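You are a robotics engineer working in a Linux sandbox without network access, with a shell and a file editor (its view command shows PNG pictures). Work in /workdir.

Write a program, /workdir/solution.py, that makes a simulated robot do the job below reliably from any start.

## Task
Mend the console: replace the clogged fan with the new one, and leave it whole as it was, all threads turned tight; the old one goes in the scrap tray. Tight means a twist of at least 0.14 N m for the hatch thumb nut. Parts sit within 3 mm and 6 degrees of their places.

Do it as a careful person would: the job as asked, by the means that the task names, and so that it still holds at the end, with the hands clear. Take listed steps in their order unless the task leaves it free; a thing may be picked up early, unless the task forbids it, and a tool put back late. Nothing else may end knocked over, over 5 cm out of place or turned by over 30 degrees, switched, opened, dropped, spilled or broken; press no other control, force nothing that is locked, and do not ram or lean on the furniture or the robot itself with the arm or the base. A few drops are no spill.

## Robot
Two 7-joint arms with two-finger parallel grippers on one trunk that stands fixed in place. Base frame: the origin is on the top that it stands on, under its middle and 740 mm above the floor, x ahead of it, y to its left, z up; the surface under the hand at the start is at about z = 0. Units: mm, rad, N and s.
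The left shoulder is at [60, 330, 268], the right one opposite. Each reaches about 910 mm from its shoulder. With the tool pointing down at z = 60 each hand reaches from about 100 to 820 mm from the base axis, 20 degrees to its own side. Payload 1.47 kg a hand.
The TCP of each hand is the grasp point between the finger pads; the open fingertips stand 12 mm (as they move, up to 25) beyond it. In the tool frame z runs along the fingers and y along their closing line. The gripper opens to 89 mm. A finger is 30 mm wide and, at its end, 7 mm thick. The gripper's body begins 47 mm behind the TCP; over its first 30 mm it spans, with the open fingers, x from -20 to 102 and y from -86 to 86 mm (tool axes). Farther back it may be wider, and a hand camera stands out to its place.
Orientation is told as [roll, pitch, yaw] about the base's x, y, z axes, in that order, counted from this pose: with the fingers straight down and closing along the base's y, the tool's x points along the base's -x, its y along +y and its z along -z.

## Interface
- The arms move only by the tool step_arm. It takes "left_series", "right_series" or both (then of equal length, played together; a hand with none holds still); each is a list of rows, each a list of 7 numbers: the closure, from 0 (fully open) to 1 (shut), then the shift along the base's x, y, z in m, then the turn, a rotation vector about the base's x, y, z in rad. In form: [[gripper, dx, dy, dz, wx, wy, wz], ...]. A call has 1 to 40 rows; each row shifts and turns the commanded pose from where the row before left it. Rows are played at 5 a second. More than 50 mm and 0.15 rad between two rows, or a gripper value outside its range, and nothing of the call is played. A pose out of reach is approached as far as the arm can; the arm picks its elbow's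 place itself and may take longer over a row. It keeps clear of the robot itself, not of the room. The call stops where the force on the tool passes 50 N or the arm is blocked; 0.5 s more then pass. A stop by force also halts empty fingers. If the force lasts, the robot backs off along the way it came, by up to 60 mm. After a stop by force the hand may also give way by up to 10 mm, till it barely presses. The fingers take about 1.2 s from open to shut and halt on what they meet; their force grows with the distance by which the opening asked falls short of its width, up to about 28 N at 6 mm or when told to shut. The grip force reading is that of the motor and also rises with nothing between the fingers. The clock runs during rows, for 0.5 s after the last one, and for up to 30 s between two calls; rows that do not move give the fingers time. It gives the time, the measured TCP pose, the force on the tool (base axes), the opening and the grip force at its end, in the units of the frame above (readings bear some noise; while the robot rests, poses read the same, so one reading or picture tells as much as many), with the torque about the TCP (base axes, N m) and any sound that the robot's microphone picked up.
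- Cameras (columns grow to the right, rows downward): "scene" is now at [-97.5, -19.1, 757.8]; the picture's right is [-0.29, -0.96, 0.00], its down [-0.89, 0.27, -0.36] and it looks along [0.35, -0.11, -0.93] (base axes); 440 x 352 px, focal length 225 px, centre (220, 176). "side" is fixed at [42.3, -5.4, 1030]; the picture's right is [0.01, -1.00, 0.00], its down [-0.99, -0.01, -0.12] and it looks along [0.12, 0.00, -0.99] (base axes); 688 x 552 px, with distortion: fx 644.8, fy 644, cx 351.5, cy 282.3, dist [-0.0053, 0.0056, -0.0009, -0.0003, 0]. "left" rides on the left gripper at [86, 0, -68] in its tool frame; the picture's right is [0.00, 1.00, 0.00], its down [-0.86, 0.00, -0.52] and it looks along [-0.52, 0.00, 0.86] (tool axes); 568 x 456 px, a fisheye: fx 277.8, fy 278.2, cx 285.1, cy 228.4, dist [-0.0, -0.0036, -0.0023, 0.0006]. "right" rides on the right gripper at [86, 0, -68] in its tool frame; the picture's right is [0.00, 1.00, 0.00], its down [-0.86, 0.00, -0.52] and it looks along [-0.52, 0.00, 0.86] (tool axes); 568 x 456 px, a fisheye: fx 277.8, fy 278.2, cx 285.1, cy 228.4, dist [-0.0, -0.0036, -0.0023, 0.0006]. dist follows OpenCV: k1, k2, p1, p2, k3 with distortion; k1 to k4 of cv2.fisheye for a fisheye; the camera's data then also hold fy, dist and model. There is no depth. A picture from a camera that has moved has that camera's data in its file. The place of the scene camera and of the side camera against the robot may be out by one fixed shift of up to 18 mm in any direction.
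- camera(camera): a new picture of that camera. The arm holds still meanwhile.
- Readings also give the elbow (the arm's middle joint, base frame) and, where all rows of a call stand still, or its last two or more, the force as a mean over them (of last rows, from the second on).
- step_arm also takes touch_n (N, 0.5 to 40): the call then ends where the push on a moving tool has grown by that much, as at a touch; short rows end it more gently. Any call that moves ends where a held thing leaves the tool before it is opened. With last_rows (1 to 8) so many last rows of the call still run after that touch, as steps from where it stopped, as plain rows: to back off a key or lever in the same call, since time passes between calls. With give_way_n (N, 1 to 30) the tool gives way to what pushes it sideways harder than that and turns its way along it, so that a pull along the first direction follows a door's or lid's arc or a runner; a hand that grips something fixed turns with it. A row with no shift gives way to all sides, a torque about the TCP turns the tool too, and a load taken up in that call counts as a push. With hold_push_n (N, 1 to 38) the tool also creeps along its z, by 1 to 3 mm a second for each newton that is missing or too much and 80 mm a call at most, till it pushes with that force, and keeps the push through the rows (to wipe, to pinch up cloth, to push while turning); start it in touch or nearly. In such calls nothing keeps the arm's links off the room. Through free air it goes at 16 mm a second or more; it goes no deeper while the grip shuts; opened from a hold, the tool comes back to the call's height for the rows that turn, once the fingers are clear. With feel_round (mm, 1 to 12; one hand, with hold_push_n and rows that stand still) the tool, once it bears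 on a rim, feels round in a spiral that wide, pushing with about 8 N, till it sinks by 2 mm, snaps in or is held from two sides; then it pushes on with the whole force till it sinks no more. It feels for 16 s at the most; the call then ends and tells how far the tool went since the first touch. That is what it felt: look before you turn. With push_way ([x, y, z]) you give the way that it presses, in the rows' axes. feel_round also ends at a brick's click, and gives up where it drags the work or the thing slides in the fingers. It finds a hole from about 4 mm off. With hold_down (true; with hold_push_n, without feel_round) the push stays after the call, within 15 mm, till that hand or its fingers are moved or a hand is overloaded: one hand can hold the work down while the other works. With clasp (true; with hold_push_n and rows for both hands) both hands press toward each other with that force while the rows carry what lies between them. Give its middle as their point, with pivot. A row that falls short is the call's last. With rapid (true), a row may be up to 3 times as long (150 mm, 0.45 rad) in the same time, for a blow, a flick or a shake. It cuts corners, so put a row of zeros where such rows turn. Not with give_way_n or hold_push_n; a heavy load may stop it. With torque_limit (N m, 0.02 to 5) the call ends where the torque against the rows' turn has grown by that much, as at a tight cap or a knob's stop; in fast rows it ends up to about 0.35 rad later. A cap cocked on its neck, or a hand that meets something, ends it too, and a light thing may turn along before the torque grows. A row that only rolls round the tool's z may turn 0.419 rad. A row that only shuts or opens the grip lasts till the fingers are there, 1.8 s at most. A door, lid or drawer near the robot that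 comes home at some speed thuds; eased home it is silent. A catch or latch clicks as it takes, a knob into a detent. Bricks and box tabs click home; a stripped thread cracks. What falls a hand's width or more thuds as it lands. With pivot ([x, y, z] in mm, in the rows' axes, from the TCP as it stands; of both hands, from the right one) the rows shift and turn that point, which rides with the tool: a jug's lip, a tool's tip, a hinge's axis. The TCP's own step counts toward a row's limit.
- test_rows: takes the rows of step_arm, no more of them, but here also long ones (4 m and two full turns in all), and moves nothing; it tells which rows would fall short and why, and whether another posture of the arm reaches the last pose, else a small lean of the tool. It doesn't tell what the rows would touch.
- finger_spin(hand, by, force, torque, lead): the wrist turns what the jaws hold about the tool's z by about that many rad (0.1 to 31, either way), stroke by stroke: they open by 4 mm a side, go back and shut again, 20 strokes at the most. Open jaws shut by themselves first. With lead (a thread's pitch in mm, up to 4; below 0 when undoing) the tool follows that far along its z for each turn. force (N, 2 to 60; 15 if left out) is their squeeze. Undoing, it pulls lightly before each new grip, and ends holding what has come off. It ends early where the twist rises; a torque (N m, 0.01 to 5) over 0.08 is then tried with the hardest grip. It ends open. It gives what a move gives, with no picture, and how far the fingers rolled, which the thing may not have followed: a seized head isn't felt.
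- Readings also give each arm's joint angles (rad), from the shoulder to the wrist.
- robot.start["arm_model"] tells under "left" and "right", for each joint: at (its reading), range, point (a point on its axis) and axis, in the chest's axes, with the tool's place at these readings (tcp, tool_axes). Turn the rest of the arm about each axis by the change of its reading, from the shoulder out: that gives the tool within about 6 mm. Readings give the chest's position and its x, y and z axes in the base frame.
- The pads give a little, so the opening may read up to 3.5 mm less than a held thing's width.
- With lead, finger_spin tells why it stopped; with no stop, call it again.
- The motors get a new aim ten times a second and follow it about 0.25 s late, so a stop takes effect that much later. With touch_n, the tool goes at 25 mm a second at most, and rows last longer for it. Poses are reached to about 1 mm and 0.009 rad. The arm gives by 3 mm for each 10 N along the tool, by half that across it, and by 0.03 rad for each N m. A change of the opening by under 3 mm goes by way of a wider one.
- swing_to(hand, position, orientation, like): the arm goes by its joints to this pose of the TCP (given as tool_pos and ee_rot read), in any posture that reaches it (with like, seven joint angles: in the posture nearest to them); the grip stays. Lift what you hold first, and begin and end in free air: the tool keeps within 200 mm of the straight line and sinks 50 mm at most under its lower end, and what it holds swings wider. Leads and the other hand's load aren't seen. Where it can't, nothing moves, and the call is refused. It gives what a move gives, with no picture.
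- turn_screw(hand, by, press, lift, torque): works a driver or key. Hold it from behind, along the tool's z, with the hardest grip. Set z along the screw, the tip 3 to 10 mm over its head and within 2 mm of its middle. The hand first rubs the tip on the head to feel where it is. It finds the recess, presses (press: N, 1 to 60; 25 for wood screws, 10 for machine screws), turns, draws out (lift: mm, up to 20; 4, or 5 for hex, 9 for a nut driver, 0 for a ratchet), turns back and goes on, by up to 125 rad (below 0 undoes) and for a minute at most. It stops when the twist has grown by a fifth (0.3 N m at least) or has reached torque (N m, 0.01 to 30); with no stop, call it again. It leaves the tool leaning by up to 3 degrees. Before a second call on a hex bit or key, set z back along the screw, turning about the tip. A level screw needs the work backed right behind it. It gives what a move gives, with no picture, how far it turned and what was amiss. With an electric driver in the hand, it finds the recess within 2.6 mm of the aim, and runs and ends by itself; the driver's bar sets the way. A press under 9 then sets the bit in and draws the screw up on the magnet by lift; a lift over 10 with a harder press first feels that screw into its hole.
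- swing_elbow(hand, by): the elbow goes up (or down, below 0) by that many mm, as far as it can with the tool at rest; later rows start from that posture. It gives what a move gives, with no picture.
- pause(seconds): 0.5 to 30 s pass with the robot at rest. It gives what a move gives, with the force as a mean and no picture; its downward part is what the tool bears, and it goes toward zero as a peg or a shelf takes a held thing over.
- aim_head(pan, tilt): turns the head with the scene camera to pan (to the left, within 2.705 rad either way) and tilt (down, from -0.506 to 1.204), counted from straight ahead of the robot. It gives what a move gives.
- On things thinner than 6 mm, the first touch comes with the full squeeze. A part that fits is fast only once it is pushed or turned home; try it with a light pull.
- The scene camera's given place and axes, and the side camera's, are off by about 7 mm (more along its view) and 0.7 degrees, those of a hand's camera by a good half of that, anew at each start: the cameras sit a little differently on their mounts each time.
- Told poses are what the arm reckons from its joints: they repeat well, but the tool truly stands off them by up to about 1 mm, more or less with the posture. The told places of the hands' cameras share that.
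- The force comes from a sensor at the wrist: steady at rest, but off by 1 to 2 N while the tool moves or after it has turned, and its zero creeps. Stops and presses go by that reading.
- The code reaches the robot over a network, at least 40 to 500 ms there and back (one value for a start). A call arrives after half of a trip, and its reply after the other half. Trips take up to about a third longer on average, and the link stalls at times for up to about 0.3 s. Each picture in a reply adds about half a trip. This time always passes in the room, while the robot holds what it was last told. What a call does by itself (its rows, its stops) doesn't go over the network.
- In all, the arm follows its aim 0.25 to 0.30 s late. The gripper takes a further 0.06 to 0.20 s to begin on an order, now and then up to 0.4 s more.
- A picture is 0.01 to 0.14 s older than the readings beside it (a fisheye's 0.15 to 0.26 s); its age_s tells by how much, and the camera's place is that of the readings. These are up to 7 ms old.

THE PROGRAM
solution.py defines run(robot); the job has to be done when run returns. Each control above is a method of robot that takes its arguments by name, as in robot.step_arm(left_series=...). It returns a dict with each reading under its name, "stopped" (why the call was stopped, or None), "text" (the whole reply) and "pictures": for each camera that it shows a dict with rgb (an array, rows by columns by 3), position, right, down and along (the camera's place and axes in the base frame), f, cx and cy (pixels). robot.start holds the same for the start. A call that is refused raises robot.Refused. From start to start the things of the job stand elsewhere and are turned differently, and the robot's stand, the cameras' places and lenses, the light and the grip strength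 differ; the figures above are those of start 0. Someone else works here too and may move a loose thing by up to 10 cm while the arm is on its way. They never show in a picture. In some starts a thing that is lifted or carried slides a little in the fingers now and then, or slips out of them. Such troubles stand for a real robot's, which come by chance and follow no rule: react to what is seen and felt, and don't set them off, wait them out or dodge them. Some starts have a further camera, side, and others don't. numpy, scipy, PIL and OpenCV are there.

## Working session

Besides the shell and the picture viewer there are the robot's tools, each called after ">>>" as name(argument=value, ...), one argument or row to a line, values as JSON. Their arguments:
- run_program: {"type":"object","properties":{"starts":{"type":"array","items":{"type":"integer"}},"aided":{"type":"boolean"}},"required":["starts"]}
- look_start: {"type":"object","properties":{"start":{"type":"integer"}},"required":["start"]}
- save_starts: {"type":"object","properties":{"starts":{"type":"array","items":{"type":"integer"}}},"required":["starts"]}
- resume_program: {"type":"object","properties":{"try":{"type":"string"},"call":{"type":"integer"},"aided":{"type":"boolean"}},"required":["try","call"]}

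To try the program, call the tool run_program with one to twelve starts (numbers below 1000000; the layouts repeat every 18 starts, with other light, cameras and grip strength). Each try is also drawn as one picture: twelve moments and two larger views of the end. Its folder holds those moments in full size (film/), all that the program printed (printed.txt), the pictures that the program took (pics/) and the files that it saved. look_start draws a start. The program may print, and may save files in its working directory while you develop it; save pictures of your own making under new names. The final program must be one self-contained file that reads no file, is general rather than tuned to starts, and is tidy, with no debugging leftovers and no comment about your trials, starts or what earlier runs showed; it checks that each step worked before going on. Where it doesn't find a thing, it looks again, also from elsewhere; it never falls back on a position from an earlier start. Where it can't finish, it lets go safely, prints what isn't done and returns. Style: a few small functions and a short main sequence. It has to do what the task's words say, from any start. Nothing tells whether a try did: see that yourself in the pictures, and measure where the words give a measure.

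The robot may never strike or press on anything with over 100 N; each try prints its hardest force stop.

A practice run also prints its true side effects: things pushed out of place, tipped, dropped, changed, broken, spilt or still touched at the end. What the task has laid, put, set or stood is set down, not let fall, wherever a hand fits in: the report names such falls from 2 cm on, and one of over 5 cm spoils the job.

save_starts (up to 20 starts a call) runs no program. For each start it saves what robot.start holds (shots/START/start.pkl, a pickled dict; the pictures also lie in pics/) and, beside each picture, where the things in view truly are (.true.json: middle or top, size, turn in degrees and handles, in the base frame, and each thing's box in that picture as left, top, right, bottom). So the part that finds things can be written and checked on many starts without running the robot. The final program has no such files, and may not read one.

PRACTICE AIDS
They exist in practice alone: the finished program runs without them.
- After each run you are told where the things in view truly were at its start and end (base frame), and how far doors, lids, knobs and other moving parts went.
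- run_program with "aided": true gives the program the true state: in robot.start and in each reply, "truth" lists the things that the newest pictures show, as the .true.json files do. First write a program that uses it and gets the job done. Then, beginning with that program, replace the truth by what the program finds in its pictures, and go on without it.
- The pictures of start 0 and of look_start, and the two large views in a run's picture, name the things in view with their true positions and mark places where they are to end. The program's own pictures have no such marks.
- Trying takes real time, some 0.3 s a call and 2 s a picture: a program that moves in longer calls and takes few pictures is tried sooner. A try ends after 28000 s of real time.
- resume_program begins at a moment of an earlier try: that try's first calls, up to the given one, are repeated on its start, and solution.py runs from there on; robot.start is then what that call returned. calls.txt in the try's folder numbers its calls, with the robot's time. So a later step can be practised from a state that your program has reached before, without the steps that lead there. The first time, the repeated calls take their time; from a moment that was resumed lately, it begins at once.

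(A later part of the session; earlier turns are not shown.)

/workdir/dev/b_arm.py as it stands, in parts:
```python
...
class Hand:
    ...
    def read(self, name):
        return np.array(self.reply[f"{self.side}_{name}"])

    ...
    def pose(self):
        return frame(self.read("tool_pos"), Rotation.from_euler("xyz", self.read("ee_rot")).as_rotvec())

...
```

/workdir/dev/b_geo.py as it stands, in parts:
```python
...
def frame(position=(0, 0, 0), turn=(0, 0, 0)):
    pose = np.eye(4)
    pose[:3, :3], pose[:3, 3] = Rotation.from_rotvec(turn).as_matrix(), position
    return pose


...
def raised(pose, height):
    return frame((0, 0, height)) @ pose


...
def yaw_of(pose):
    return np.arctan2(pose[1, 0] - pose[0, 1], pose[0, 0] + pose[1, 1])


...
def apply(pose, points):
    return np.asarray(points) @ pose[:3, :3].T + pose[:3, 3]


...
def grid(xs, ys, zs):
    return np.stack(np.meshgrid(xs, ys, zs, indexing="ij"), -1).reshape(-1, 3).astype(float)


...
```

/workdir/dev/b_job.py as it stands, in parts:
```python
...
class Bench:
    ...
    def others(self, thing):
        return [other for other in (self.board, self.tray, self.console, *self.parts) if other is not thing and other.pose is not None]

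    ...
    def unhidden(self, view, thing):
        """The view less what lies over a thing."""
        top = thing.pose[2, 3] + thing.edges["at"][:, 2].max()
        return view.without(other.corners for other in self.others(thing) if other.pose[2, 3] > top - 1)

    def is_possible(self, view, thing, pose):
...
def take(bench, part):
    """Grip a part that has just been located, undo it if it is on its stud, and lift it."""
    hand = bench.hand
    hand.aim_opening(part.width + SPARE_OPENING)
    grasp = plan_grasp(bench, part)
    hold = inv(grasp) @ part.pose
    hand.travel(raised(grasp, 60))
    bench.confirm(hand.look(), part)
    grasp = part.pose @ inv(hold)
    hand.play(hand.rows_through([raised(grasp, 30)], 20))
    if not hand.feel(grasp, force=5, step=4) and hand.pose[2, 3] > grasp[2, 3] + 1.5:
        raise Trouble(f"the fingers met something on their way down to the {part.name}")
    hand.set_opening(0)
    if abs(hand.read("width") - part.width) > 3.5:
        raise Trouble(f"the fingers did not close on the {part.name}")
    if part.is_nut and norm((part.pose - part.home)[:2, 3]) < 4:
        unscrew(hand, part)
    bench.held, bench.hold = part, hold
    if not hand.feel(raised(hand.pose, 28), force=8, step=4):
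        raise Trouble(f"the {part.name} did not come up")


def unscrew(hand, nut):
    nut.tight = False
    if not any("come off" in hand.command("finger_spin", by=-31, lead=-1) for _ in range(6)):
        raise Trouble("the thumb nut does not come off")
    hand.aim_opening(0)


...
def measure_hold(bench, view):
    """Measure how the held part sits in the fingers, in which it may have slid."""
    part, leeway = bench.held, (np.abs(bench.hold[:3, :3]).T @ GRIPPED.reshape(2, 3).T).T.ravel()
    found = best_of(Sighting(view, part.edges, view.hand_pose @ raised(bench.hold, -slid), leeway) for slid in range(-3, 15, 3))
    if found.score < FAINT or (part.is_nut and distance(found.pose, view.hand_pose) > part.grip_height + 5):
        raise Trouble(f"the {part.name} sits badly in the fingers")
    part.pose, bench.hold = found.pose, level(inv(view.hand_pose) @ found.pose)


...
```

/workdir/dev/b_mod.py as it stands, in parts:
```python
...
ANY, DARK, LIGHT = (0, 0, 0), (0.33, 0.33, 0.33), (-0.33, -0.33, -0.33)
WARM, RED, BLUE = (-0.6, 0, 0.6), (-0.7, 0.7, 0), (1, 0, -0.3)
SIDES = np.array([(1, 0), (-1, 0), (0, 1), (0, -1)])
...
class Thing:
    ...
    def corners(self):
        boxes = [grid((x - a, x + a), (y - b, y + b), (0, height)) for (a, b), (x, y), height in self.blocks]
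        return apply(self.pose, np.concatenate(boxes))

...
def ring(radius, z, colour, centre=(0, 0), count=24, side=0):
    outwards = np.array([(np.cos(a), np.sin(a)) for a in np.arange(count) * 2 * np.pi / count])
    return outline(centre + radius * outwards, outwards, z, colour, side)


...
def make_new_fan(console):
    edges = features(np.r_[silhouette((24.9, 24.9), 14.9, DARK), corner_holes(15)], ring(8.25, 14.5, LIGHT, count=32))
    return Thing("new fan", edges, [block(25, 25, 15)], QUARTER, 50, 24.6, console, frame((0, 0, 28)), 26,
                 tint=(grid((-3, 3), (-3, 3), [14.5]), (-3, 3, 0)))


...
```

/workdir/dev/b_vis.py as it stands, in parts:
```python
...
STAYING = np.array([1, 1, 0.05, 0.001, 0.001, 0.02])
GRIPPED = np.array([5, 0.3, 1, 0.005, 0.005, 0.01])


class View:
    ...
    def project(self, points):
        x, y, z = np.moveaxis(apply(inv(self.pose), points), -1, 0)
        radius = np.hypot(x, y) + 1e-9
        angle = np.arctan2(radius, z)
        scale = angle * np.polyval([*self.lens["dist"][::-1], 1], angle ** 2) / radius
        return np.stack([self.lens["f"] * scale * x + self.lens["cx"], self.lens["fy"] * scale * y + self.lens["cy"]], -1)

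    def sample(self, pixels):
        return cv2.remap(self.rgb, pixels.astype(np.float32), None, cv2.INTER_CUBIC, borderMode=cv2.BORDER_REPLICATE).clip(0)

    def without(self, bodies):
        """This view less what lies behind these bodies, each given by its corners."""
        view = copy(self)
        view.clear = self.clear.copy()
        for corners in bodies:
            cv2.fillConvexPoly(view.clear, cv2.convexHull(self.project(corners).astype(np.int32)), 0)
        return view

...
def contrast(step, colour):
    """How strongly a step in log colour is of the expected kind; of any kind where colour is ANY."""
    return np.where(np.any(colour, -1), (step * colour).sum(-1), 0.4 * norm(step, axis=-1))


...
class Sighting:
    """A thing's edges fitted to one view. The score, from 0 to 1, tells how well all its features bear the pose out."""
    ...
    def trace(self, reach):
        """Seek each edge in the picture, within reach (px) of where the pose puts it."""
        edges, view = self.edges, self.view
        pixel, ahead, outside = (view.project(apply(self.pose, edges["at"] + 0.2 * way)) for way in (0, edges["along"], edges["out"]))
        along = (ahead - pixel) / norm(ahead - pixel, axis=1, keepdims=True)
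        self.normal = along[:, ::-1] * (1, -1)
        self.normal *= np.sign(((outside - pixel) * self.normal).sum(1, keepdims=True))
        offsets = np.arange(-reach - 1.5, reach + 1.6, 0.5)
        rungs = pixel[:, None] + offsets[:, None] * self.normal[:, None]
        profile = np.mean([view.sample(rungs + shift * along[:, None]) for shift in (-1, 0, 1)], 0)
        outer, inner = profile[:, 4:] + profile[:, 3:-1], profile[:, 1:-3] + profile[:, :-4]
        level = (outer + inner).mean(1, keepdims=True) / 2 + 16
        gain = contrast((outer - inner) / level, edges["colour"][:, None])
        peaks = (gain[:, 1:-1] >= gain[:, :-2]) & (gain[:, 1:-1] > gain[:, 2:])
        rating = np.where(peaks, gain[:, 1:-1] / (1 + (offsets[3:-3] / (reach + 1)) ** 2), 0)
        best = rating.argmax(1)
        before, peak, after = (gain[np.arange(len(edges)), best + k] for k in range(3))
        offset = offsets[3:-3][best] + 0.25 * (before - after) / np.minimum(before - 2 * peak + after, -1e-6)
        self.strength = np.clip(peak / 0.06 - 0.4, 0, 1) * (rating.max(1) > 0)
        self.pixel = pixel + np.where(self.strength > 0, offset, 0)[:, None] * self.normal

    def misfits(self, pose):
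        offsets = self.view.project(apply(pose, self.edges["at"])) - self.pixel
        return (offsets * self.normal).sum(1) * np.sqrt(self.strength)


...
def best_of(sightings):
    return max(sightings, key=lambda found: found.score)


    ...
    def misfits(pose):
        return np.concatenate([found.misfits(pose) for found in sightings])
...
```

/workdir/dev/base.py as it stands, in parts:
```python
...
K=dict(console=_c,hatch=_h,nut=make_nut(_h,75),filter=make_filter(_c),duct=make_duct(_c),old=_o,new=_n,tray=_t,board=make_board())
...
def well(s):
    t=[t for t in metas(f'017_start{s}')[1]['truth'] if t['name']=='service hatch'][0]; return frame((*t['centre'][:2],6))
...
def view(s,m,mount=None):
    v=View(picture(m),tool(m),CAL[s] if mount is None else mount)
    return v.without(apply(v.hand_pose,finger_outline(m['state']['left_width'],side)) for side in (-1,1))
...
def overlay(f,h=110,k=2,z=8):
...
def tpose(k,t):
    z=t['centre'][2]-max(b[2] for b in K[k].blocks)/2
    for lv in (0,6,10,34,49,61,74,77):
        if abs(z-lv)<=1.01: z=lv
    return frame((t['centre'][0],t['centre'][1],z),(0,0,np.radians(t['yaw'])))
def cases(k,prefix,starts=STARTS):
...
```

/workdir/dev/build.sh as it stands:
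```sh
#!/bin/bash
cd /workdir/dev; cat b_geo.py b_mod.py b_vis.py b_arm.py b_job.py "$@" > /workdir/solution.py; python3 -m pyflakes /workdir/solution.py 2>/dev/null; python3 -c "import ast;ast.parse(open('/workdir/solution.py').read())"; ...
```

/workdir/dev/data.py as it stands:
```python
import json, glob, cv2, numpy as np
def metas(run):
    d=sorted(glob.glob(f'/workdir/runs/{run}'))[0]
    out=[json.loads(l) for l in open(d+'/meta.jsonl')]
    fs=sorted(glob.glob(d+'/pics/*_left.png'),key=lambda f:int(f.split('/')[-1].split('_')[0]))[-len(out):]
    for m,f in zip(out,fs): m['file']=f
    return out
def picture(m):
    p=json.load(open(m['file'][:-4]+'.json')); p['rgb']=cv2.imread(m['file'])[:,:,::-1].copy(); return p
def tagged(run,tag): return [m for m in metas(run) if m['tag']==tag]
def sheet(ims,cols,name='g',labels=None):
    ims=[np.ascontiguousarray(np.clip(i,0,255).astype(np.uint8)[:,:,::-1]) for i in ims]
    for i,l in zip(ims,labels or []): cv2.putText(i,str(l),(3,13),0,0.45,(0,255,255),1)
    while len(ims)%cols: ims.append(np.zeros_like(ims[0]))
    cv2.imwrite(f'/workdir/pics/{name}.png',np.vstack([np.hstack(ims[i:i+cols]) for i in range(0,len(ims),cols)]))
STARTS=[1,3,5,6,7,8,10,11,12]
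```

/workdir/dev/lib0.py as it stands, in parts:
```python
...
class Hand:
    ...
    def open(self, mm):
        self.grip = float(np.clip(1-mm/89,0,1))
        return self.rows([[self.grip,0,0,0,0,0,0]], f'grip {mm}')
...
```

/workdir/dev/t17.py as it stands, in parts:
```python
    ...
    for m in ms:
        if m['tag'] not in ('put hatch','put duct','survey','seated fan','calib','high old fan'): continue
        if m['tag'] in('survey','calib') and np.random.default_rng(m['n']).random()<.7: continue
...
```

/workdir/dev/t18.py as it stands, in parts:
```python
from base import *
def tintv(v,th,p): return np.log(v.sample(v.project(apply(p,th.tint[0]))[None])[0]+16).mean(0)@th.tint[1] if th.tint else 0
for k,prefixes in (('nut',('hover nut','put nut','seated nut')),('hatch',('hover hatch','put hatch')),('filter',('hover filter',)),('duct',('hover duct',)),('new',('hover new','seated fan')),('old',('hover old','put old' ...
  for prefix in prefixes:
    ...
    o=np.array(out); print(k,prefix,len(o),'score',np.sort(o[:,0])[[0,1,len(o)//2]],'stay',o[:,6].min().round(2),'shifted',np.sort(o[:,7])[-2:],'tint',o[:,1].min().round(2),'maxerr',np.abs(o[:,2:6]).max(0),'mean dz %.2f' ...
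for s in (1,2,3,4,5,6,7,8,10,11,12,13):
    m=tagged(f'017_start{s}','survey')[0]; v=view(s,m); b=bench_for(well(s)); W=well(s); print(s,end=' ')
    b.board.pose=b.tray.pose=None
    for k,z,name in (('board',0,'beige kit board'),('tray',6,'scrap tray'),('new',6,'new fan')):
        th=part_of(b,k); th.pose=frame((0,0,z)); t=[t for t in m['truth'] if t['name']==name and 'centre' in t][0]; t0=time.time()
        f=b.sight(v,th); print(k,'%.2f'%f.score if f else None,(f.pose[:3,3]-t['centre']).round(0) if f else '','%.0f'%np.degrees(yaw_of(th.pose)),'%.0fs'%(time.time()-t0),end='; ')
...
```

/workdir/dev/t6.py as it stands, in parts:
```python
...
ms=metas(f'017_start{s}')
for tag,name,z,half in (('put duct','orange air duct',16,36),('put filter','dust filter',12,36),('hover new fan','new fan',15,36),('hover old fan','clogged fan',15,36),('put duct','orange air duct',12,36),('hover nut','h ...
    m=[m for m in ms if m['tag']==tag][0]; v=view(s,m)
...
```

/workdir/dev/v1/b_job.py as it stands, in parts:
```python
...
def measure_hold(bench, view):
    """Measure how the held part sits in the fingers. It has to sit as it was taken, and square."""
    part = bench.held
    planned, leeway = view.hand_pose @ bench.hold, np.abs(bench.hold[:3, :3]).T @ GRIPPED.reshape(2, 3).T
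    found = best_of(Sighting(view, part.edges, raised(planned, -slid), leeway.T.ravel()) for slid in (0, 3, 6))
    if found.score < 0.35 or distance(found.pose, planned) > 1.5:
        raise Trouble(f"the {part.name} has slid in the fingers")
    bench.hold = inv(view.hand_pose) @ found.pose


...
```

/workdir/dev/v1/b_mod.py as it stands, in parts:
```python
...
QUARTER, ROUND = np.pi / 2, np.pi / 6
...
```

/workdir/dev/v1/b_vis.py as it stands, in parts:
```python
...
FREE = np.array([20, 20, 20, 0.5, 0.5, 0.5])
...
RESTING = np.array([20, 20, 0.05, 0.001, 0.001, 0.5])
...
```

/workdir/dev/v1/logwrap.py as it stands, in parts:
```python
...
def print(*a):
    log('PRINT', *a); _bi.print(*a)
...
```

```bash
cd /workdir/dev && sed -i "s/t=\[t for t in m\['truth'\] if t\['name'\]==name and 'centre' in t\]\[0\]/t=([t for t in m['truth'] if t['name']==name and 'centre' in t]+[dict(centre=(0,0,0))])[0]/" t18.py && python3 - <<'E'
s=open('t18.py').read(); i=s.index('for s in (1,2,3,4'); open('t22.py','w').write('from base import *\n'+s[i:])
E
python3 t22.py; cat > t23.py <<'E'
from base import *
th=K['hatch']
for pre in ('put hatch','hover hatch'):
  for s,m,t in cases('hatch',pre):
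    v=view(s,m); T=tpose('hatch',t); o=[]
    for d in (5,-5,10):
        f=Sighting(v,th.edges,T@frame((d,0,0)),FREE); o.append('%.2f@%.1f'%(f.score,(inv(T)@f.pose)[0,3]))
    print(s,o,end='; ')
print()
for k,pre in (('nut','over seat nut'),('nut','lifted nut'),('new','over seat fan'),('duct','over seat duct'),('filter','over seat filter'),('hatch','over seat hatch')):
  th=K[k]; print(k,pre)
  for s,m,t in cases(k,pre):
    v=view(s,m); T=tpose(k,t); T[2,3]=t['foot_top_z'][0]; H=inv(v.hand_pose)@T; hold=frame((0,0,-th.grip_height),(0,0,round(yaw_of(H)/QUARTER)*QUARTER))
    o=[]
    for lz in (0.05,1):
        lw=(np.abs(hold[:3,:3]).T@np.array([5,.3,lz,.005,.005,.01]).reshape(2,3).T).T.ravel()
        f=best_of(Sighting(v,th.edges,v.hand_pose@raised(hold,-sl),lw) for sl in ([0] if lz<1 else range(-3,15,3)))
        o.append('%.2f %s'%(f.score,((inv(v.hand_pose)@f.pose)[:3,3]-H[:3,3]).round(1)))
    print('  ',s,(H[:3,3]-hold[:3,3]).round(1),o)
E
python3 t23.py
```

```text
1 board 0.80 [ 0. -1. -3.] 0 4s; tray None  0 1s; new 0.94 [ -1.   1. -11.] -19 9s; console [np.float64(0.36), np.float64(0.11)]
2 board 0.81 [-1. -1. -3.] -0 4s; tray None  0 1s; new 0.95 [ -2.  -0. -11.] -35 9s; console [np.float64(0.57), np.float64(0.17)]
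3 board 0.86 [ 1. -1. -3.] 0 4s; tray None  0 1s; new 0.94 [ -3.  -0. -12.] 19 9s; console [np.float64(0.53), np.float64(0.18)]
4 board 0.80 [-0. -0. -3.] 0 4s; tray None  0 1s; new 0.96 [ -3.  -0. -11.] 29 8s; console [np.float64(0.56), np.float64(0.18)]
5 board 0.84 [ 0.  0. -3.] 0 4s; tray None  0 1s; new 0.91 [-1.  1. -9.] 9 9s; console [np.float64(0.56), np.float64(0.11)]
6 board 0.91 [-1. -0. -3.] 0 4s; tray 0.90 [ -0.  -3. -14.] 0 1s; new 0.72 [ 2. -5. 19.] -2 63s; console [np.float64(0.39), np.float64(0.21)]
7 board 0.77 [-0. -1. -3.] 0 4s; tray None  0 1s; new 0.78 [ -3.   1. -14.] -31 8s; console [np.float64(0.53), np.float64(0.2)]
8 board 0.83 [ 0. -0. -3.] 0 4s; tray None  0 1s; new 0.84 [ 7. -1. 17.] -45 61s; console [np.float64(0.55), np.float64(0.17)]
10 board 0.84 [ 0. -1. -3.] 0 4s; tray None  0 1s; new 0.80 [ -2.   1. -11.] -7 8s; console [np.float64(0.55), np.float64(0.19)]
11 board 0.84 [ 1. -1. -3.] 0 4s; tray None  0 1s; new 0.96 [ -3.   1. -13.] 34 9s; console [np.float64(0.61), np.float64(0.19)]
12 board 0.85 [-0. -1. -3.] -0 4s; tray None  0 1s; new 0.78 [  7. -16.  29.] -17 58s; console [np.float64(0.59), np.float64(0.13)]
13 board 0.83 [-0. -0. -3.] -0 4s; tray None  0 1s; new 0.77 [ 7. -0. 17.] -15 58s; console [np.float64(0.53), np.float64(0.2)]
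1 ['0.46@4.1', '0.58@-6.1', '0.45@9.0']; 3 ['0.91@-0.1', '0.56@-5.0', '0.45@10.0']; 5 ['0.93@0.1', '0.52@-4.2', '0.45@10.3']; 6 ['0.38@4.6', '0.48@-6.1', '0.38@9.5']; 7 ['0.48@4.0', '0.61@-5.7', '0.46@9.4']; 8 ['0.20@1.6', '0.46@-5.1', '0.36@9.5']; 10 ['0.18@2.7', '0.49@-5.1', '0.39@10.2']; 11 ['0.20@1.9', '0.51@-4.9', '0.44@9.7']; 12 ['0.44@2.2', '0.56@-4.4', '0.44@11.0']; 1 ['0.50@4.8', '0.63@-5.6', '0.49@9.8']; 1 ['0.40@4.3', '0.48@-6.2', '0.39@9.3']; 3 ['0.52@1.7', '0.65@-5.2', '0.49@10.5']; 3 ['0.26@1.9', '0.53@-4.7', '0.46@9.7']; 5 ['0.50@4.6', '0.63@-5.6', '0.49@9.7']; 5 ['0.46@4.8', '0.53@-4.8', '0.45@9.8']; 6 ['0.50@4.8', '0.65@-5.6', '0.49@9.9']; 6 ['0.39@4.7', '0.47@-5.9', '0.39@9.6']; 7 ['0.53@4.9', '0.66@-5.5', '0.52@9.9']; 7 ['0.47@4.1', '0.58@-5.9', '0.45@9.3']; 8 ['0.50@4.8', '0.60@-5.5', '0.49@9.9']; 8 ['0.37@4.5', '0.48@-5.3', '0.36@9.5']; 10 ['0.51@4.6', '0.64@-5.6', '0.51@9.9']; 10 ['0.21@2.4', '0.56@-4.9', '0.39@10.5']; 11 ['0.50@4.8', '0.63@-5.6', '0.49@9.9']; 11 ['0.25@1.5', '0.51@-4.9', '0.44@9.6']; 12 ['0.31@2.2', '0.62@-4.5', '0.49@10.7']; 12 ['0.22@2.8', '0.54@-4.4', '0.44@11.0']; 
nut over seat nut
   1 [ 0.7  0.1 -6.4] ['0.15 [-2.3 -0.1  6.4]', '0.94 [ 2.1 -0.3 -1.7]']
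   1 [-0.2 -0.3 -0.5] ['0.63 [-1.1  0.3  0.5]', '0.97 [ 1.8  0.2 -2.3]']
   3 [ 0.2 -0.4 -0.9] ['0.64 [-0.5  0.2  0.9]', '0.95 [ 2.3  0.2 -1.6]']
   3 [ 1.9 -0.1 -3. ] ['0.33 [-3.2  0.1  3. ]', '0.97 [ 0.5  0.1 -0.2]']
   5 [-0.2 -0.3 -7. ] ['0.26 [1.6 0.3 7. ]', '0.96 [ 3.9  0.3 -3.3]']
   5 [ 0.5 -0.2 -3.9] ['0.49 [-2.8  0.2  3.9]', '0.97 [ 2.3  0.3 -1.7]']
   6 [ 0.8  0.1 -5.4] ['0.31 [ 1.5 -0.   5.4]', '0.87 [ 3.3 -0.3 -4.1]']
   6 [-0.3 -0.1 -8. ] ['0.29 [0.4 0.  8. ]', '0.97 [ 2.4 -0.2 -2.9]']
   7 [-1.8  0.3 -5.6] ['0.40 [ 3.2 -0.6  5.6]', '0.90 [ 3.5 -0.3 -3.3]']
   8 [ 0.4  0.2 -2.8] ['0.47 [-1.9 -0.3  2.8]', '0.96 [ 2.7 -0.3 -2.3]']
   8 [ 0.7  0.1 -2.7] ['0.53 [-3.2 -0.1  2.7]', '0.97 [ 0.8 -0.2 -0.9]']
   10 [-1.  -0.4 -1.2] ['0.47 [0.3 0.4 1.2]', '0.97 [ 4.3  0.2 -2.4]']
   10 [-0.5 -0.8 -0.3] ['0.57 [-0.9  0.7  0.3]', '0.97 [ 1.9  0.7 -2.3]']
   11 [-1.6 -0.7 -5.7] ['0.28 [2.8 0.5 5.7]', '0.92 [ 3.8  0.8 -4. ]']
   11 [ 0.3 -0.3  0.6] ['0.94 [ 1.5  0.4 -0.6]', '0.97 [ 3.3  0.5 -2.2]']
   12 [-1.1  0.1 -1.2] ['0.49 [-1.1 -0.2  1.2]', '0.85 [ 3.4 -0.3 -2.8]']
   12 [ 1.6  0.3 -6.2] ['0.20 [-2.7 -0.4  6.2]', '0.97 [ 2.4 -0.5 -2.4]']
nut lifted nut
   1 [-1.9  0.1 -6. ] ['0.19 [2.9 0.1 6. ]', '0.88 [ 4.5 -0.4 -5.3]']
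   1 [-0.2 -0.8 -1.8] ['0.61 [-1.8  0.7  1.8]', '0.97 [ 1.7  0.6 -1.3]']
   1 [ 0.7  0.4 -5.5] ['0.19 [ 0.9 -0.2  5.5]', '0.96 [ 3.8 -0.5 -4.3]']
   1 [-0.5  0.4 -0.8] ['0.57 [-1.5 -0.6  0.8]', '0.97 [ 3.9 -0.6 -3.7]']
   3 [ 0.6  0.  -0.9] ['0.74 [-0.4 -0.1  0.9]', '0.94 [ 2.  -0.1 -1.2]']
   3 [ 0.1 -0.1 -2.2] ['0.33 [-2.7  0.   2.2]', '0.97 [ 1.  -0.1 -1. ]']
   3 [-0.3  0.4 -0.1] ['0.59 [-0.  -0.6  0.1]', '0.95 [ 4.5 -0.6 -3.7]']
   3 [ 1.2 -0.  -2.3] ['0.64 [-3.2 -0.   2.3]', '0.91 [ 2.6 -0.  -2.2]']
   5 [-2.4 -0.1 -7. ] ['0.33 [3.  0.1 7. ]', '0.92 [ 3.8  0.2 -3. ]']
   5 [ 0.6 -0.2 -3.9] ['0.36 [-3.   0.2  3.9]', '0.97 [ 2.1  0.2 -1.8]']
   5 [-0.3 -0.4 -7.3] ['0.12 [1.4 0.4 7.3]', '0.92 [ 3.9  0.4 -2.9]']
   5 [ 0.3  0.1 -4.1] ['0.71 [-3.6 -0.2  4.1]', '0.85 [ 3.9 -0.1 -2.7]']
   6 [-0.6  0.6 -5.7] ['0.31 [ 1.2 -0.6  5.7]', '0.92 [ 4.4 -0.9 -3.7]']
   6 [-0.1  0.2 -6.3] ['0.35 [ 2.6 -0.1  6.3]', '0.97 [ 3.6 -0.4 -2.9]']
   6 [ 0.4 -1.  -5.7] ['0.19 [0.5 1.1 5.7]', '0.92 [ 3.9  0.8 -3.9]']
   6 [-1.5 -0.1 -5.9] ['0.19 [2.3 0.2 5.9]', '0.94 [ 5.1 -0.1 -4.4]']
   7 [-2.1  0.2 -5.3] ['0.39 [ 3.4 -0.2  5.3]', '0.92 [ 2.6 -0.2 -2.7]']
   7 [-0.5  0.2 -6.1] ['0.37 [ 2.  -0.2  6.1]', '0.97 [ 2.2 -0.3 -2.1]']
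   7 [-1.8 -0.4 -5.2] ['0.31 [3.3 0.2 5.2]', '0.84 [ 3.9  0.4 -3.9]']
   7 [ -0.7   0.4 -37. ] ['0.00 [ 0.7 -0.4 37. ]', '0.00 [ 0.7 -0.4 40. ]']
   8 [ 0.6  0.1 -1.9] ['0.45 [-1.6 -0.1  1.9]', '0.87 [ 2.8 -0.1 -3.1]']
   8 [-0.5 -0.6 -1.2] ['0.51 [-1.6  0.5  1.2]', '0.97 [ 1.5  0.5 -1.8]']
   8 [ 0.1  0.6 -2.5] ['0.42 [-2.6 -0.8  2.5]', '0.95 [ 3.3 -0.6 -2.9]']
   8 [ 0.5 -0.3 -3.4] ['0.61 [-3.1  0.2  3.4]', '0.89 [ 2.6  0.2 -1.6]']
   10 [-0.7 -0.1 -0.9] ['0.66 [0.2 0.  0.9]', '0.95 [ 4.2 -0.  -2.8]']
   10 [-0.4  0.1 -2.2] ['0.59 [-2.  -0.2  2.2]', '0.97 [ 3.6 -0.3 -2.3]']
   10 [-0.9 -0.6 -0.7] ['0.33 [0.1 0.5 0.7]', '0.94 [ 4.7  0.5 -3.3]']
   10 [-1.2  0.4 -1.4] ['0.46 [-0.7 -0.5  1.4]', '0.94 [ 4.2 -0.6 -2.8]']
   11 [-1.4 -1.2 -6.7] ['0.45 [3.3 0.7 6.7]', '0.94 [ 3.8  1.3 -3. ]']
   11 [-0.6 -0.6  2.7] ['0.94 [ 2.8  0.7 -2.7]', '0.97 [ 3.7  0.7 -3.5]']
   11 [-2.1  0.9 -5.8] ['0.13 [ 2.9 -0.8  5.8]', '0.96 [ 4.6 -0.9 -4.3]']
   11 [0.9 0.3 0.8] ['0.83 [ 0.8 -0.3 -0.8]', '0.91 [ 2.6 -0.3 -2.4]']
   12 [-0.2  0.5 -1.6] ['0.55 [-0.9 -0.6  1.6]', '0.89 [ 2.9 -0.7 -2.3]']
   12 [-2.2 -0.3 -5. ] ['0.31 [3.4 0.3 5. ]', '0.97 [ 4.8  0.  -4.1]']
   12 [ 0.5  0.2 -1.8] ['0.47 [-2.6 -0.4  1.8]', '0.97 [ 2.6 -0.5 -3. ]']
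   12 [ 2.2 -0.1 -6.2] ['0.20 [-0.6  0.3  6.2]', '0.94 [ 1.9 -0.  -2.6]']
new over seat fan
   5 [ 0.4  0.6 -1.5] ['0.69 [-0.2 -0.8  1.5]', '0.76 [ 0.3 -0.7  1. ]']
   8 [ 0.   0.3 -1.1] ['0.77 [-0.5 -0.5  1.1]', '0.79 [-0.1 -0.5  0.7]']
   10 [ 0.  -0.  -1.1] ['0.76 [-0.8 -0.1  1.1]', '0.80 [ 0.1 -0.1  0.3]']
   12 [-0.4 -0.5 -0.3] ['0.72 [-0.3  0.3  0.3]', '0.71 [ 0.2  0.3 -0.2]']
duct over seat duct
   1 [ 0.6  0.2 -0.8] ['0.96 [-0.7 -0.4  0.8]', '0.98 [-0.  -0.4  0.1]']
   3 [ 0.6 -0.5 -4.7] ['0.34 [0.4 0.6 4.7]', '0.96 [-0.5  0.4 -0. ]']
   5 [ 0.6  0.  -5.7] ['0.28 [-2.7 -0.4  5.7]', '0.97 [ 0.2 -0.   0.9]']
   6 [-0.1  0.7 -1.3] ['0.97 [ 0.  -1.   1.3]', '0.97 [ 0.6 -1.   0.8]']
   7 [-0.2  0.4 -9. ] ['0.39 [ 1.8 -0.4  9. ]', '0.90 [ 0.7 -0.5 -0.5]']
   8 [-0.3  0.4 -2. ] ['0.74 [-2.2 -0.1  2. ]', '0.94 [-0.6 -0.5  0.4]']
   10 [ 0.7  0.6 -3.3] ['0.52 [-2.  -0.7  3.3]', '0.89 [-0.5 -0.8  0.7]']
   11 [ 1.2 -0.3  0. ] ['0.97 [-1.2  0.3  0. ]', '0.97 [-1.3  0.3  0.1]']
   12 [-0.2 -0.4 -1.1] ['0.95 [-0.4  0.2  1. ]', '0.97 [0.4 0.2 0.2]']
filter over seat filter
hatch over seat hatch
   3 [  0.5   0.3 -12.9] ['0.16 [-0.2 -1.5 12.9]', '0.98 [ 0.3 -0.4  0.8]']
   5 [-0.3  0.1 -2.9] ['0.75 [ 0.6 -0.   2.8]', '0.98 [ 0.6 -0.1  1.8]']
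   6 [ 0.2 -0.3 -2.4] ['0.68 [0.6 0.2 2.3]', '0.97 [0.6 0.3 1.3]']
   7 [-0.5 -0.  -0.7] ['0.98 [ 0.8 -0.   0.7]', '0.98 [ 0.8 -0.   0.6]']
   8 [ 0.1 -0.2 -0.3] ['0.98 [0.7 0.1 0.2]', '0.98 [0.7 0.1 0.1]']
   10 [-1.1 -0.3 -9. ] ['0.12 [ 0.7 -0.1  9. ]', '0.98 [ 0.5  0.2 -0.4]']
   11 [0.8 0.6 0.3] ['0.98 [-0.7 -0.7 -0.3]', '0.98 [-0.7 -0.7 -0.3]']
   12 [-0.4 -0.4 -0.4] ['0.97 [-0.2  0.2  0.4]', '0.97 [-0.2  0.2  0.4]']
```

```bash
cd /workdir/dev && cat > t24.py <<'E'
from base import *
ims=[];L=[]
def raw(v,th,T):
    f=Sighting(v,th.edges,T,np.array([.3,.3,.01,.001,.001,.002])); return f
for s in (1,8):
    m=tagged(f'017_start{s}','survey')[0]; v=view(s,m); f=raw(v,K['tray'],well(s)@frame((-30,-270,0))); ims.append(overlay(f,55,3.2,14)); L.append('tray %d %.2f'%(s,f.score))
for s in (6,8,12,13):
    m=tagged(f'017_start{s}','survey')[0]; v=view(s,m); t=[t for t in m['truth'] if t['name']=='new fan'][0]; print(s,t); f=Sighting(v,K['new'].edges,tpose('new',t),RESTING); ims.append(overlay(f,32,5.5)); L.append('new %d %.2f'%(s,f.score))
for s,m,t in list(cases('nut','over seat nut'))[1:12:4]+list(cases('nut','hover nut'))[1:30:10]:
    v=view(s,m); T=tpose('nut',t); T[2,3]=t['foot_top_z'][0]; f=Sighting(v,K['nut'].edges,T,RESTING); ims.append(overlay(f,44,4)); L.append('nut %d %.2f'%(s,f.score))
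sheet(ims,4,labels=L)
E
python3 t24.py
```

```text
6 {'name': 'new fan', 'centre': [356.0, 287.0, 14.0], 'size': [50.0, 50.0, 15.0], 'yaw': 179.0, 'tilt': 0, 'foot_top_z': [6.0, 21.0]}
8 {'name': 'new fan', 'centre': [274.0, 227.0, 14.0], 'size': [50.0, 50.0, 15.0], 'yaw': -45.0, 'tilt': 0, 'foot_top_z': [6.0, 21.0]}
12 {'name': 'new fan', 'centre': [305.0, 318.0, 14.0], 'size': [50.0, 50.0, 15.0], 'yaw': 70.0, 'tilt': 0, 'foot_top_z': [6.0, 21.0]}
13 {'name': 'new fan', 'centre': [270.0, 218.0, 14.0], 'size': [50.0, 50.0, 15.0], 'yaw': -13.0, 'tilt': 0, 'foot_top_z': [6.0, 21.0]}
```

View /workdir/pics/g.png

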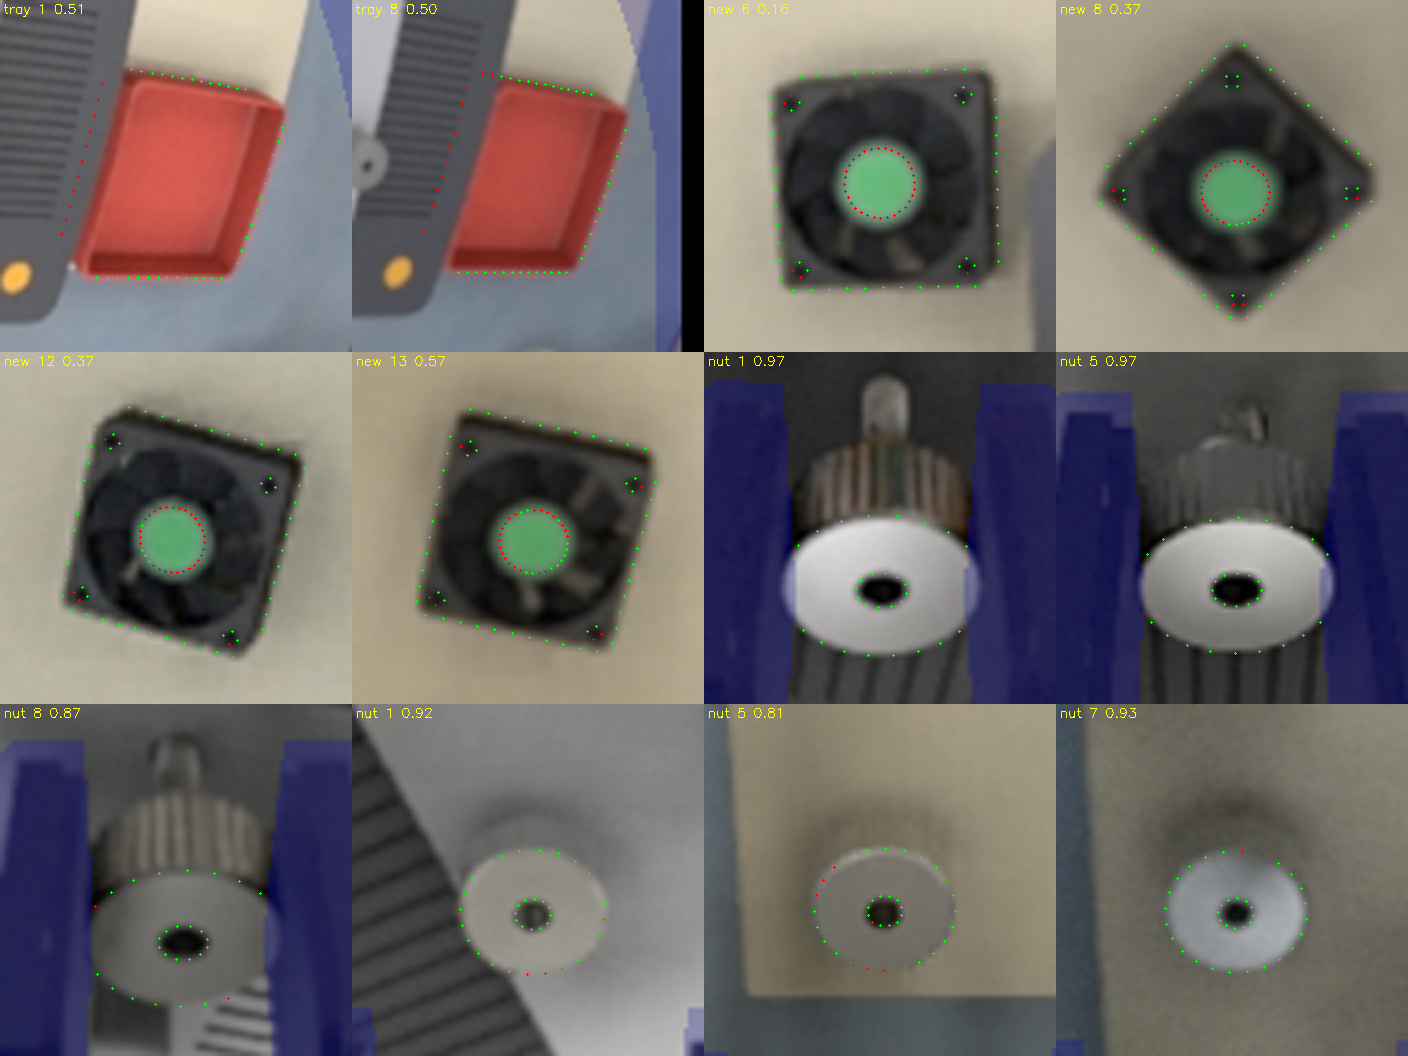

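```bash
cd /workdir/dev && cat > ed.py <<'E'
def sub(f,a,b):
    s=open('/workdir/dev/'+f).read(); assert s.count(a)==1,(f,a,s.count(a)); open('/workdir/dev/'+f,'w').write(s.replace(a,b))
E
python3 - <<'E'
from ed import sub
sub('b_mod.py','WARM, RED, BLUE = (-0.6, 0, 0.6), (-0.7, 0.7, 0), (1, 0, -0.3)','WARM, RED, GREEN, BLUE = (-0.6, 0, 0.6), (-0.7, 0.7, 0), (0.7, -0.7, 0), (1, 0, -0.3)')
sub('b_mod.py','ring(8.25, 14.5, LIGHT, count=32)','ring(8.25, 14.5, GREEN, count=32)')
j='b_job.py'
sub(j,'''        """The view less what lies over a thing."""
        top = thing.pose[2, 3] + thing.edges["at"][:, 2].max()
        return view.without(other.corners for other in self.others(thing) if other.pose[2, 3] > top - 1)
''','''        """The view less what lies over a part, or stands higher than some other thing."""
        top, height = thing.pose[2, 3] + thing.edges["at"][:, 2].max(), min if thing in self.parts else max
        return view.without(other.corners for other in self.others(thing) if height(other.corners[:, 2]) > top - 1)
''')
sub(j,'''    if part.is_nut and norm((part.pose - part.home)[:2, 3]) < 4:
        unscrew(hand, part)
    bench.held, bench.hold = part, hold
''','''    if part.is_nut and norm((part.pose - part.home)[:2, 3]) < 4:
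        unscrew(hand, part)
    else:
        hold[[0, 2], 3] = apply(inv(hand.pose), part.pose[:3, 3])[[0, 2]]
    bench.held, bench.hold = part, hold
''')
sub(j,'''    part, leeway = bench.held, (np.abs(bench.hold[:3, :3]).T @ GRIPPED.reshape(2, 3).T).T.ravel()
''','''    part = bench.held
    along_fingers = 0.02 if part.is_nut else 5  # a nut is too small to tell this from a slide
    leeway = np.r_[np.abs(bench.hold[:3, :3]).T @ (along_fingers, 0.02, 2), 0.005, 0.005, 0.01]
''')
sub('b_vis.py','GRIPPED = np.array([5, 0.3, 1, 0.005, 0.005, 0.01])\n','')
E
cat >> t22.py <<'E'
E
sed -i "s/b.board.pose=b.tray.pose=None/b.board.pose=b.tray.pose=None; b.hatch.pose=b.hatch.home/" t22.py; python3 t22.py; sed -i '/^for s in (1,2,3,4/,$d' t18.py; python3 t18.py | grep new
```

```text
Still running in the background as job /tmp/bash_jobs.1000/fb5a12e01679 (pid 4778).
```

```bash
cat /tmp/bash_jobs.1000/fb5a12e01679/stdout /tmp/bash_jobs.1000/fb5a12e01679/stderr; ps aux --sort=-%cpu | head -5 | cut -c1-200
```

```text
USER       PID %CPU %MEM    VSZ   RSS TTY      STAT START   TIME COMMAND
root         1  0.2  0.3  66024 13780 ?        S<Ll 04:32   1:13 /process_api --firecracker-init --addr 0.0.0.0:2024 --max-ws-buffer-size 32768 --block-local-connections --log-vsock-port 5002 --contro
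root      4510  0.1  0.0      0     0 ?        I    11:28   0:03 [kdamond.0]
```

```bash
kill -- -$(cat /tmp/bash_jobs.1000/fb5a12e01679/pid); cd /workdir/dev; timeout 170 python3 -u t22.py
```

```text
1 board 0.80 [ 0. -1. -3.] 0 4s; tray 0.96 [ 257. -176.    6.] -0 1s; new None  0 47s; console [np.float64(0.36), np.float64(0.11)]
2 board 0.81 [-1. -1. -3.] -0 4s; tray 0.86 [ -3.  40. -14.] 0 1s; new None  0 56s; console [np.float64(0.57), np.float64(0.17)]
3 board 0.86 [ 1. -1. -3.] 0 4s; tray 0.96 [ -0.  -1. -14.] 1 1s; 
```

```bash
cd /workdir/dev; cat > t25.py <<'E'
from base import *
th=K['new']
for s in (1,2,6,8):
    m=tagged(f'017_start{s}','survey')[0]; v=view(s,m); t=[t for t in m['truth'] if t['name']=='new fan'][0]; T=tpose('new',t)
    f=Sighting(v,th.edges,T,FREE); hub=f.edges['feature']==1
    print(s,f.score,f.strength[hub].round(1)[:8],f.misfits(f.pose)[hub][:8])
    px=v.project(apply(T,grid(np.arange(0,14,1.),[0],[14.5])))[None]; print(v.sample(px)[0].round().astype(int).tolist())
E
python3 t25.py; grep -n "GREEN\|BLUE" b_mod.py
```

```text
1 0.1629152493779731 [1. 1. 0. 0. 0. 0. 1. 1.] [ 1.18  1.21 -0.   -0.   -0.   -0.    1.18  1.13]
[[65, 154, 83], [65, 154, 83], [65, 154, 84], [66, 155, 85], [67, 155, 85], [69, 154, 86], [73, 153, 89], [72, 142, 86], [66, 124, 78], [53, 96, 62], [40, 71, 46], [24, 42, 27], [14, 25, 16], [7, 13, 8]]
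2 0.16486712023342132 [0. 0. 1. 1. 0. 0. 0. 0.] [0.   0.   1.21 1.16 0.   0.   0.   0.  ]
[[48, 118, 61], [47, 118, 61], [47, 118, 61], [49, 118, 62], [50, 118, 63], [54, 120, 66], [58, 118, 69], [56, 107, 66], [44, 84, 52], [32, 59, 38], [19, 34, 22], [7, 15, 9], [1, 4, 2], [2, 2, 2]]
6 0.6168762782575283 [1. 1. 1. 1. 1. 1. 1. 1.] [0.83 0.72 0.65 0.62 0.66 0.72 0.82 0.79]
[[71, 162, 91], [69, 161, 88], [70, 160, 89], [70, 159, 90], [70, 159, 90], [70, 159, 90], [72, 159, 91], [76, 156, 95], [79, 145, 94], [78, 123, 87], [69, 98, 75], [52, 64, 55], [30, 33, 31], [15, 15, 14]]
8 0.6385276110012166 [1. 1. 1. 1. 1. 1. 1. 1.] [0.68 0.65 0.67 0.78 0.81 0.77 0.75 0.9 ]
[[55, 133, 74], [55, 133, 73], [54, 133, 72], [56, 133, 72], [57, 132, 74], [58, 126, 74], [58, 118, 72], [55, 100, 66], [50, 82, 57], [38, 54, 41], [28, 35, 28], [18, 18, 16], [14, 13, 12], [14, 13, 13]]
6:WARM, RED, GREEN, BLUE = (-0.6, 0, 0.6), (-0.7, 0.7, 0), (0.7, -0.7, 0), (1, 0, -0.3)
132:    panes = [rectangle((9.8, 9.8), 12.4, BLUE, (x, y), 4, 2) for x in (-11, 11) for y in (-11, 11)]
149:    edges = features(np.r_[silhouette((24.9, 24.9), 14.9, DARK), corner_holes(15)], ring(8.25, 14.5, GREEN, count=32))
```

```bash
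cd /workdir/dev; cat > t26.py <<'E'
from base import *
import sys
src=open('b_vis.py').read()
if sys.argv[1]=='lin':
    src=src.replace('''        outer, inner = profile[:, 4:] + profile[:, 3:-1], profile[:, 1:-3] + profile[:, :-4]
        level = (outer + inner).mean(1, keepdims=True) / 2 + 16
        gain = contrast((outer - inner) / level, edges["colour"][:, None])''','''        light = (profile + 8) ** 2.2
        outer, inner = light[:, 4:] + light[:, 3:-1], light[:, 1:-3] + light[:, :-4]
        gain = contrast((outer - inner) / (outer + inner).mean(1, keepdims=True), edges["colour"][:, None])''')
exec(src)
K['new'].edges['colour'][K['new'].edges['feature']==1]=LIGHT
def report(k,items,z=True):
    th=K[k]; acc=collections.defaultdict(list); sc=[]
    for s,m,T in items:
        v=view(s,m); f=Sighting(v,th.edges,T,RESTING); sc.append(f.score)
        if not f.score: continue
        mm=f.misfits(f.pose); e=f.edges
        ppm=((v.project(apply(f.pose,e['at']+e['out']))-v.project(apply(f.pose,e['at'])))*f.normal).sum(1)
        r=np.hypot(*e['at'][:,:2].T)
        for g in np.unique(e['feature']):
          for side in (0,1,-1):
           for col in np.unique(e['colour'],axis=0):
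            ok=(e['feature']==g)&(f.strength>.9)&(e['side']==side)&(e['colour']==col).all(1)
            if ok.sum()>4: acc[(int(g),side,round(float(e['at'][ok,2].mean())))].append(np.median(-mm[ok]/ppm[ok]))
    print(k,len(sc),'score %.2f %.2f'%(min(sc),np.median(sc)),{g:'%.2f±%.2f'%(np.mean(a),np.std(a)) for g,a in acc.items()})
far=[]
for s in (2,4,5,6,7,8,10,11,12,13):
    m=tagged(f'017_start{s}','survey')[0]; t=[t for t in m['truth'] if t['name']=='new fan'][0]
    if t['tilt']<2: far.append((s,m,tpose('new',t)))
report('new',far)
for k,pre in (('new','hover new'),('new','seated fan'),('old','hover old'),('old','put old'),('duct','hover duct'),('duct','put duct'),('filter','hover filter'),('hatch','hover hatch'),('hatch','put hatch'),('nut','hover nut'),('nut','put nut')):
    it=[(s,m,tpose(k,t)) for s,m,t in cases(k,pre)]
    if it: print(pre,end=': '); report(k,it)
report('console',[(s,m,well(s)) for s in STARTS for m in tagged(f'017_start{s}','hover old fan')])
E
timeout 250 python3 -u t26.py gam > /tmp/g.txt & timeout 250 python3 -u t26.py lin > /tmp/l.txt; wait; cat /tmp/g.txt; echo; cat /tmp/l.txt
```

```text
new 10 score 0.16 0.77 {(0, 0, 15): '-0.07±0.13', (0, 1, 0): '-0.30±0.13', (0, -1, 15): '-0.43±0.24', (1, 0, 14): '0.89±0.36'}
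hover new: new 4 score 0.98 0.99 {(0, 0, 15): '-0.03±0.09', (0, 1, 0): '-0.01±0.07', (0, -1, 15): '-0.02±0.08', (1, 0, 14): '-0.11±0.06'}
seated fan: new 4 score 0.67 0.76 {(0, 0, 15): '0.06±0.07', (0, 1, 0): '0.01±0.07', (0, -1, 15): '0.01±0.11', (1, 0, 14): '-0.07±0.08'}
hover old: old 9 score 0.86 0.88 {(0, 0, 15): '-0.00±0.04', (1, 0, 15): '-0.03±0.05', (2, 0, 14): '0.08±0.04'}
put old: old 4 score 0.93 0.93 {(0, 0, 15): '0.04±0.03', (1, 0, 15): '-0.07±0.10', (2, 0, 14): '0.05±0.02'}
hover duct: duct 18 score 0.92 0.94 {(0, 1, 0): '0.03±0.15', (0, -1, 16): '-0.02±0.09', (1, 0, 12): '-0.02±0.07', (2, 0, 12): '-0.00±0.06'}
put duct: duct 9 score 0.89 0.94 {(0, 1, 0): '-0.13±0.07', (0, -1, 16): '-0.16±0.05', (1, 0, 12): '-0.01±0.06', (2, 0, 12): '-0.02±0.07'}
hover filter: filter 18 score 0.97 0.97 {(0, 0, 12): '0.03±0.06', (1, 0, 12): '-0.04±0.06', (2, 0, 12): '0.01±0.08', (3, 0, 12): '-0.02±0.08'}
hover hatch: hatch 18 score 0.79 0.95 {(0, 0, 3): '-0.10±0.25', (1, 0, 3): '-0.01±0.06', (2, 0, 3): '-0.10±0.20', (3, 0, 3): '-0.07±0.05', (4, 0, 3): '-0.09±0.04'}
put hatch: hatch 9 score 0.83 0.90 {(0, 0, 3): '-0.11±0.07', (1, 0, 3): '0.05±0.04', (3, 0, 3): '-0.08±0.03', (4, 0, 3): '-0.07±0.04', (2, 0, 3): '-0.08±0.17'}
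hover nut: nut 38 score 0.64 0.81 {(0, 0, 17): '-0.04±0.09', (1, 0, 17): '0.10±0.13'}
put nut: nut 18 score 0.66 0.87 {(0, 0, 17): '-0.04±0.10', (1, 0, 17): '0.10±0.13'}
console 9 score 0.88 0.92 {(0, 0, 68): '0.01±0.08', (1, 0, 68): '0.02±0.09', (2, 0, 68): '0.10±0.03', (3, -1, 68): '-0.03±0.15'}

new 10 score 0.90 0.94 {(0, 0, 15): '0.06±0.07', (0, 1, 0): '0.26±0.05', (0, -1, 15): '0.20±0.07', (1, 0, 14): '0.11±0.28'}
hover new: new 4 score 0.93 0.99 {(0, 0, 15): '0.17±0.04', (0, 1, 0): '0.19±0.04', (0, -1, 15): '0.22±0.06', (1, 0, 14): '-0.27±0.02'}
seated fan: new 4 score 0.67 0.74 {(0, 0, 15): '0.21±0.04', (0, 1, 0): '0.09±0.04', (0, -1, 15): '0.07±0.09', (1, 0, 14): '-0.22±0.04'}
hover old: old 9 score 0.84 0.87 {(0, 0, 15): '-0.18±0.04', (1, 0, 15): '0.18±0.05', (2, 0, 14): '-0.15±0.03'}
put old: old 4 score 0.91 0.92 {(0, 0, 15): '-0.13±0.03', (1, 0, 15): '0.18±0.06', (2, 0, 14): '-0.12±0.04'}
hover duct: duct 18 score 0.92 0.96 {(0, 1, 0): '-0.02±0.08', (0, -1, 16): '-0.15±0.06', (1, 0, 12): '0.12±0.06', (2, 0, 12): '0.19±0.05'}
put duct: duct 9 score 0.95 0.97 {(0, 1, 0): '-0.02±0.08', (0, -1, 16): '-0.17±0.06', (1, 0, 12): '0.10±0.05', (2, 0, 12): '0.18±0.04'}
hover filter: filter 18 score 0.96 0.97 {(0, 0, 12): '0.20±0.06', (1, 0, 12): '0.13±0.05', (2, 0, 12): '0.18±0.07', (3, 0, 12): '0.15±0.07'}
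hover hatch: hatch 18 score 0.81 0.95 {(0, 0, 3): '-0.22±0.21', (1, 0, 3): '0.21±0.06', (2, 0, 3): '0.09±0.18', (3, 0, 3): '0.10±0.05', (4, 0, 3): '0.07±0.04'}
put hatch: hatch 9 score 0.84 0.90 {(0, 0, 3): '-0.20±0.07', (1, 0, 3): '0.26±0.06', (3, 0, 3): '0.09±0.04', (4, 0, 3): '0.09±0.04', (2, 0, 3): '0.10±0.19'}
hover nut: nut 38 score 0.64 0.77 {(0, 0, 17): '0.24±0.10', (1, 0, 17): '0.04±0.12'}
put nut: nut 18 score 0.47 0.78 {(0, 0, 17): '0.25±0.13', (1, 0, 17): '0.07±0.17'}
console 9 score 0.76 0.83 {(0, 0, 68): '0.17±0.07', (1, 0, 68): '-0.15±0.13', (2, 0, 68): '0.14±0.03', (3, -1, 68): '0.14±0.10'}
```

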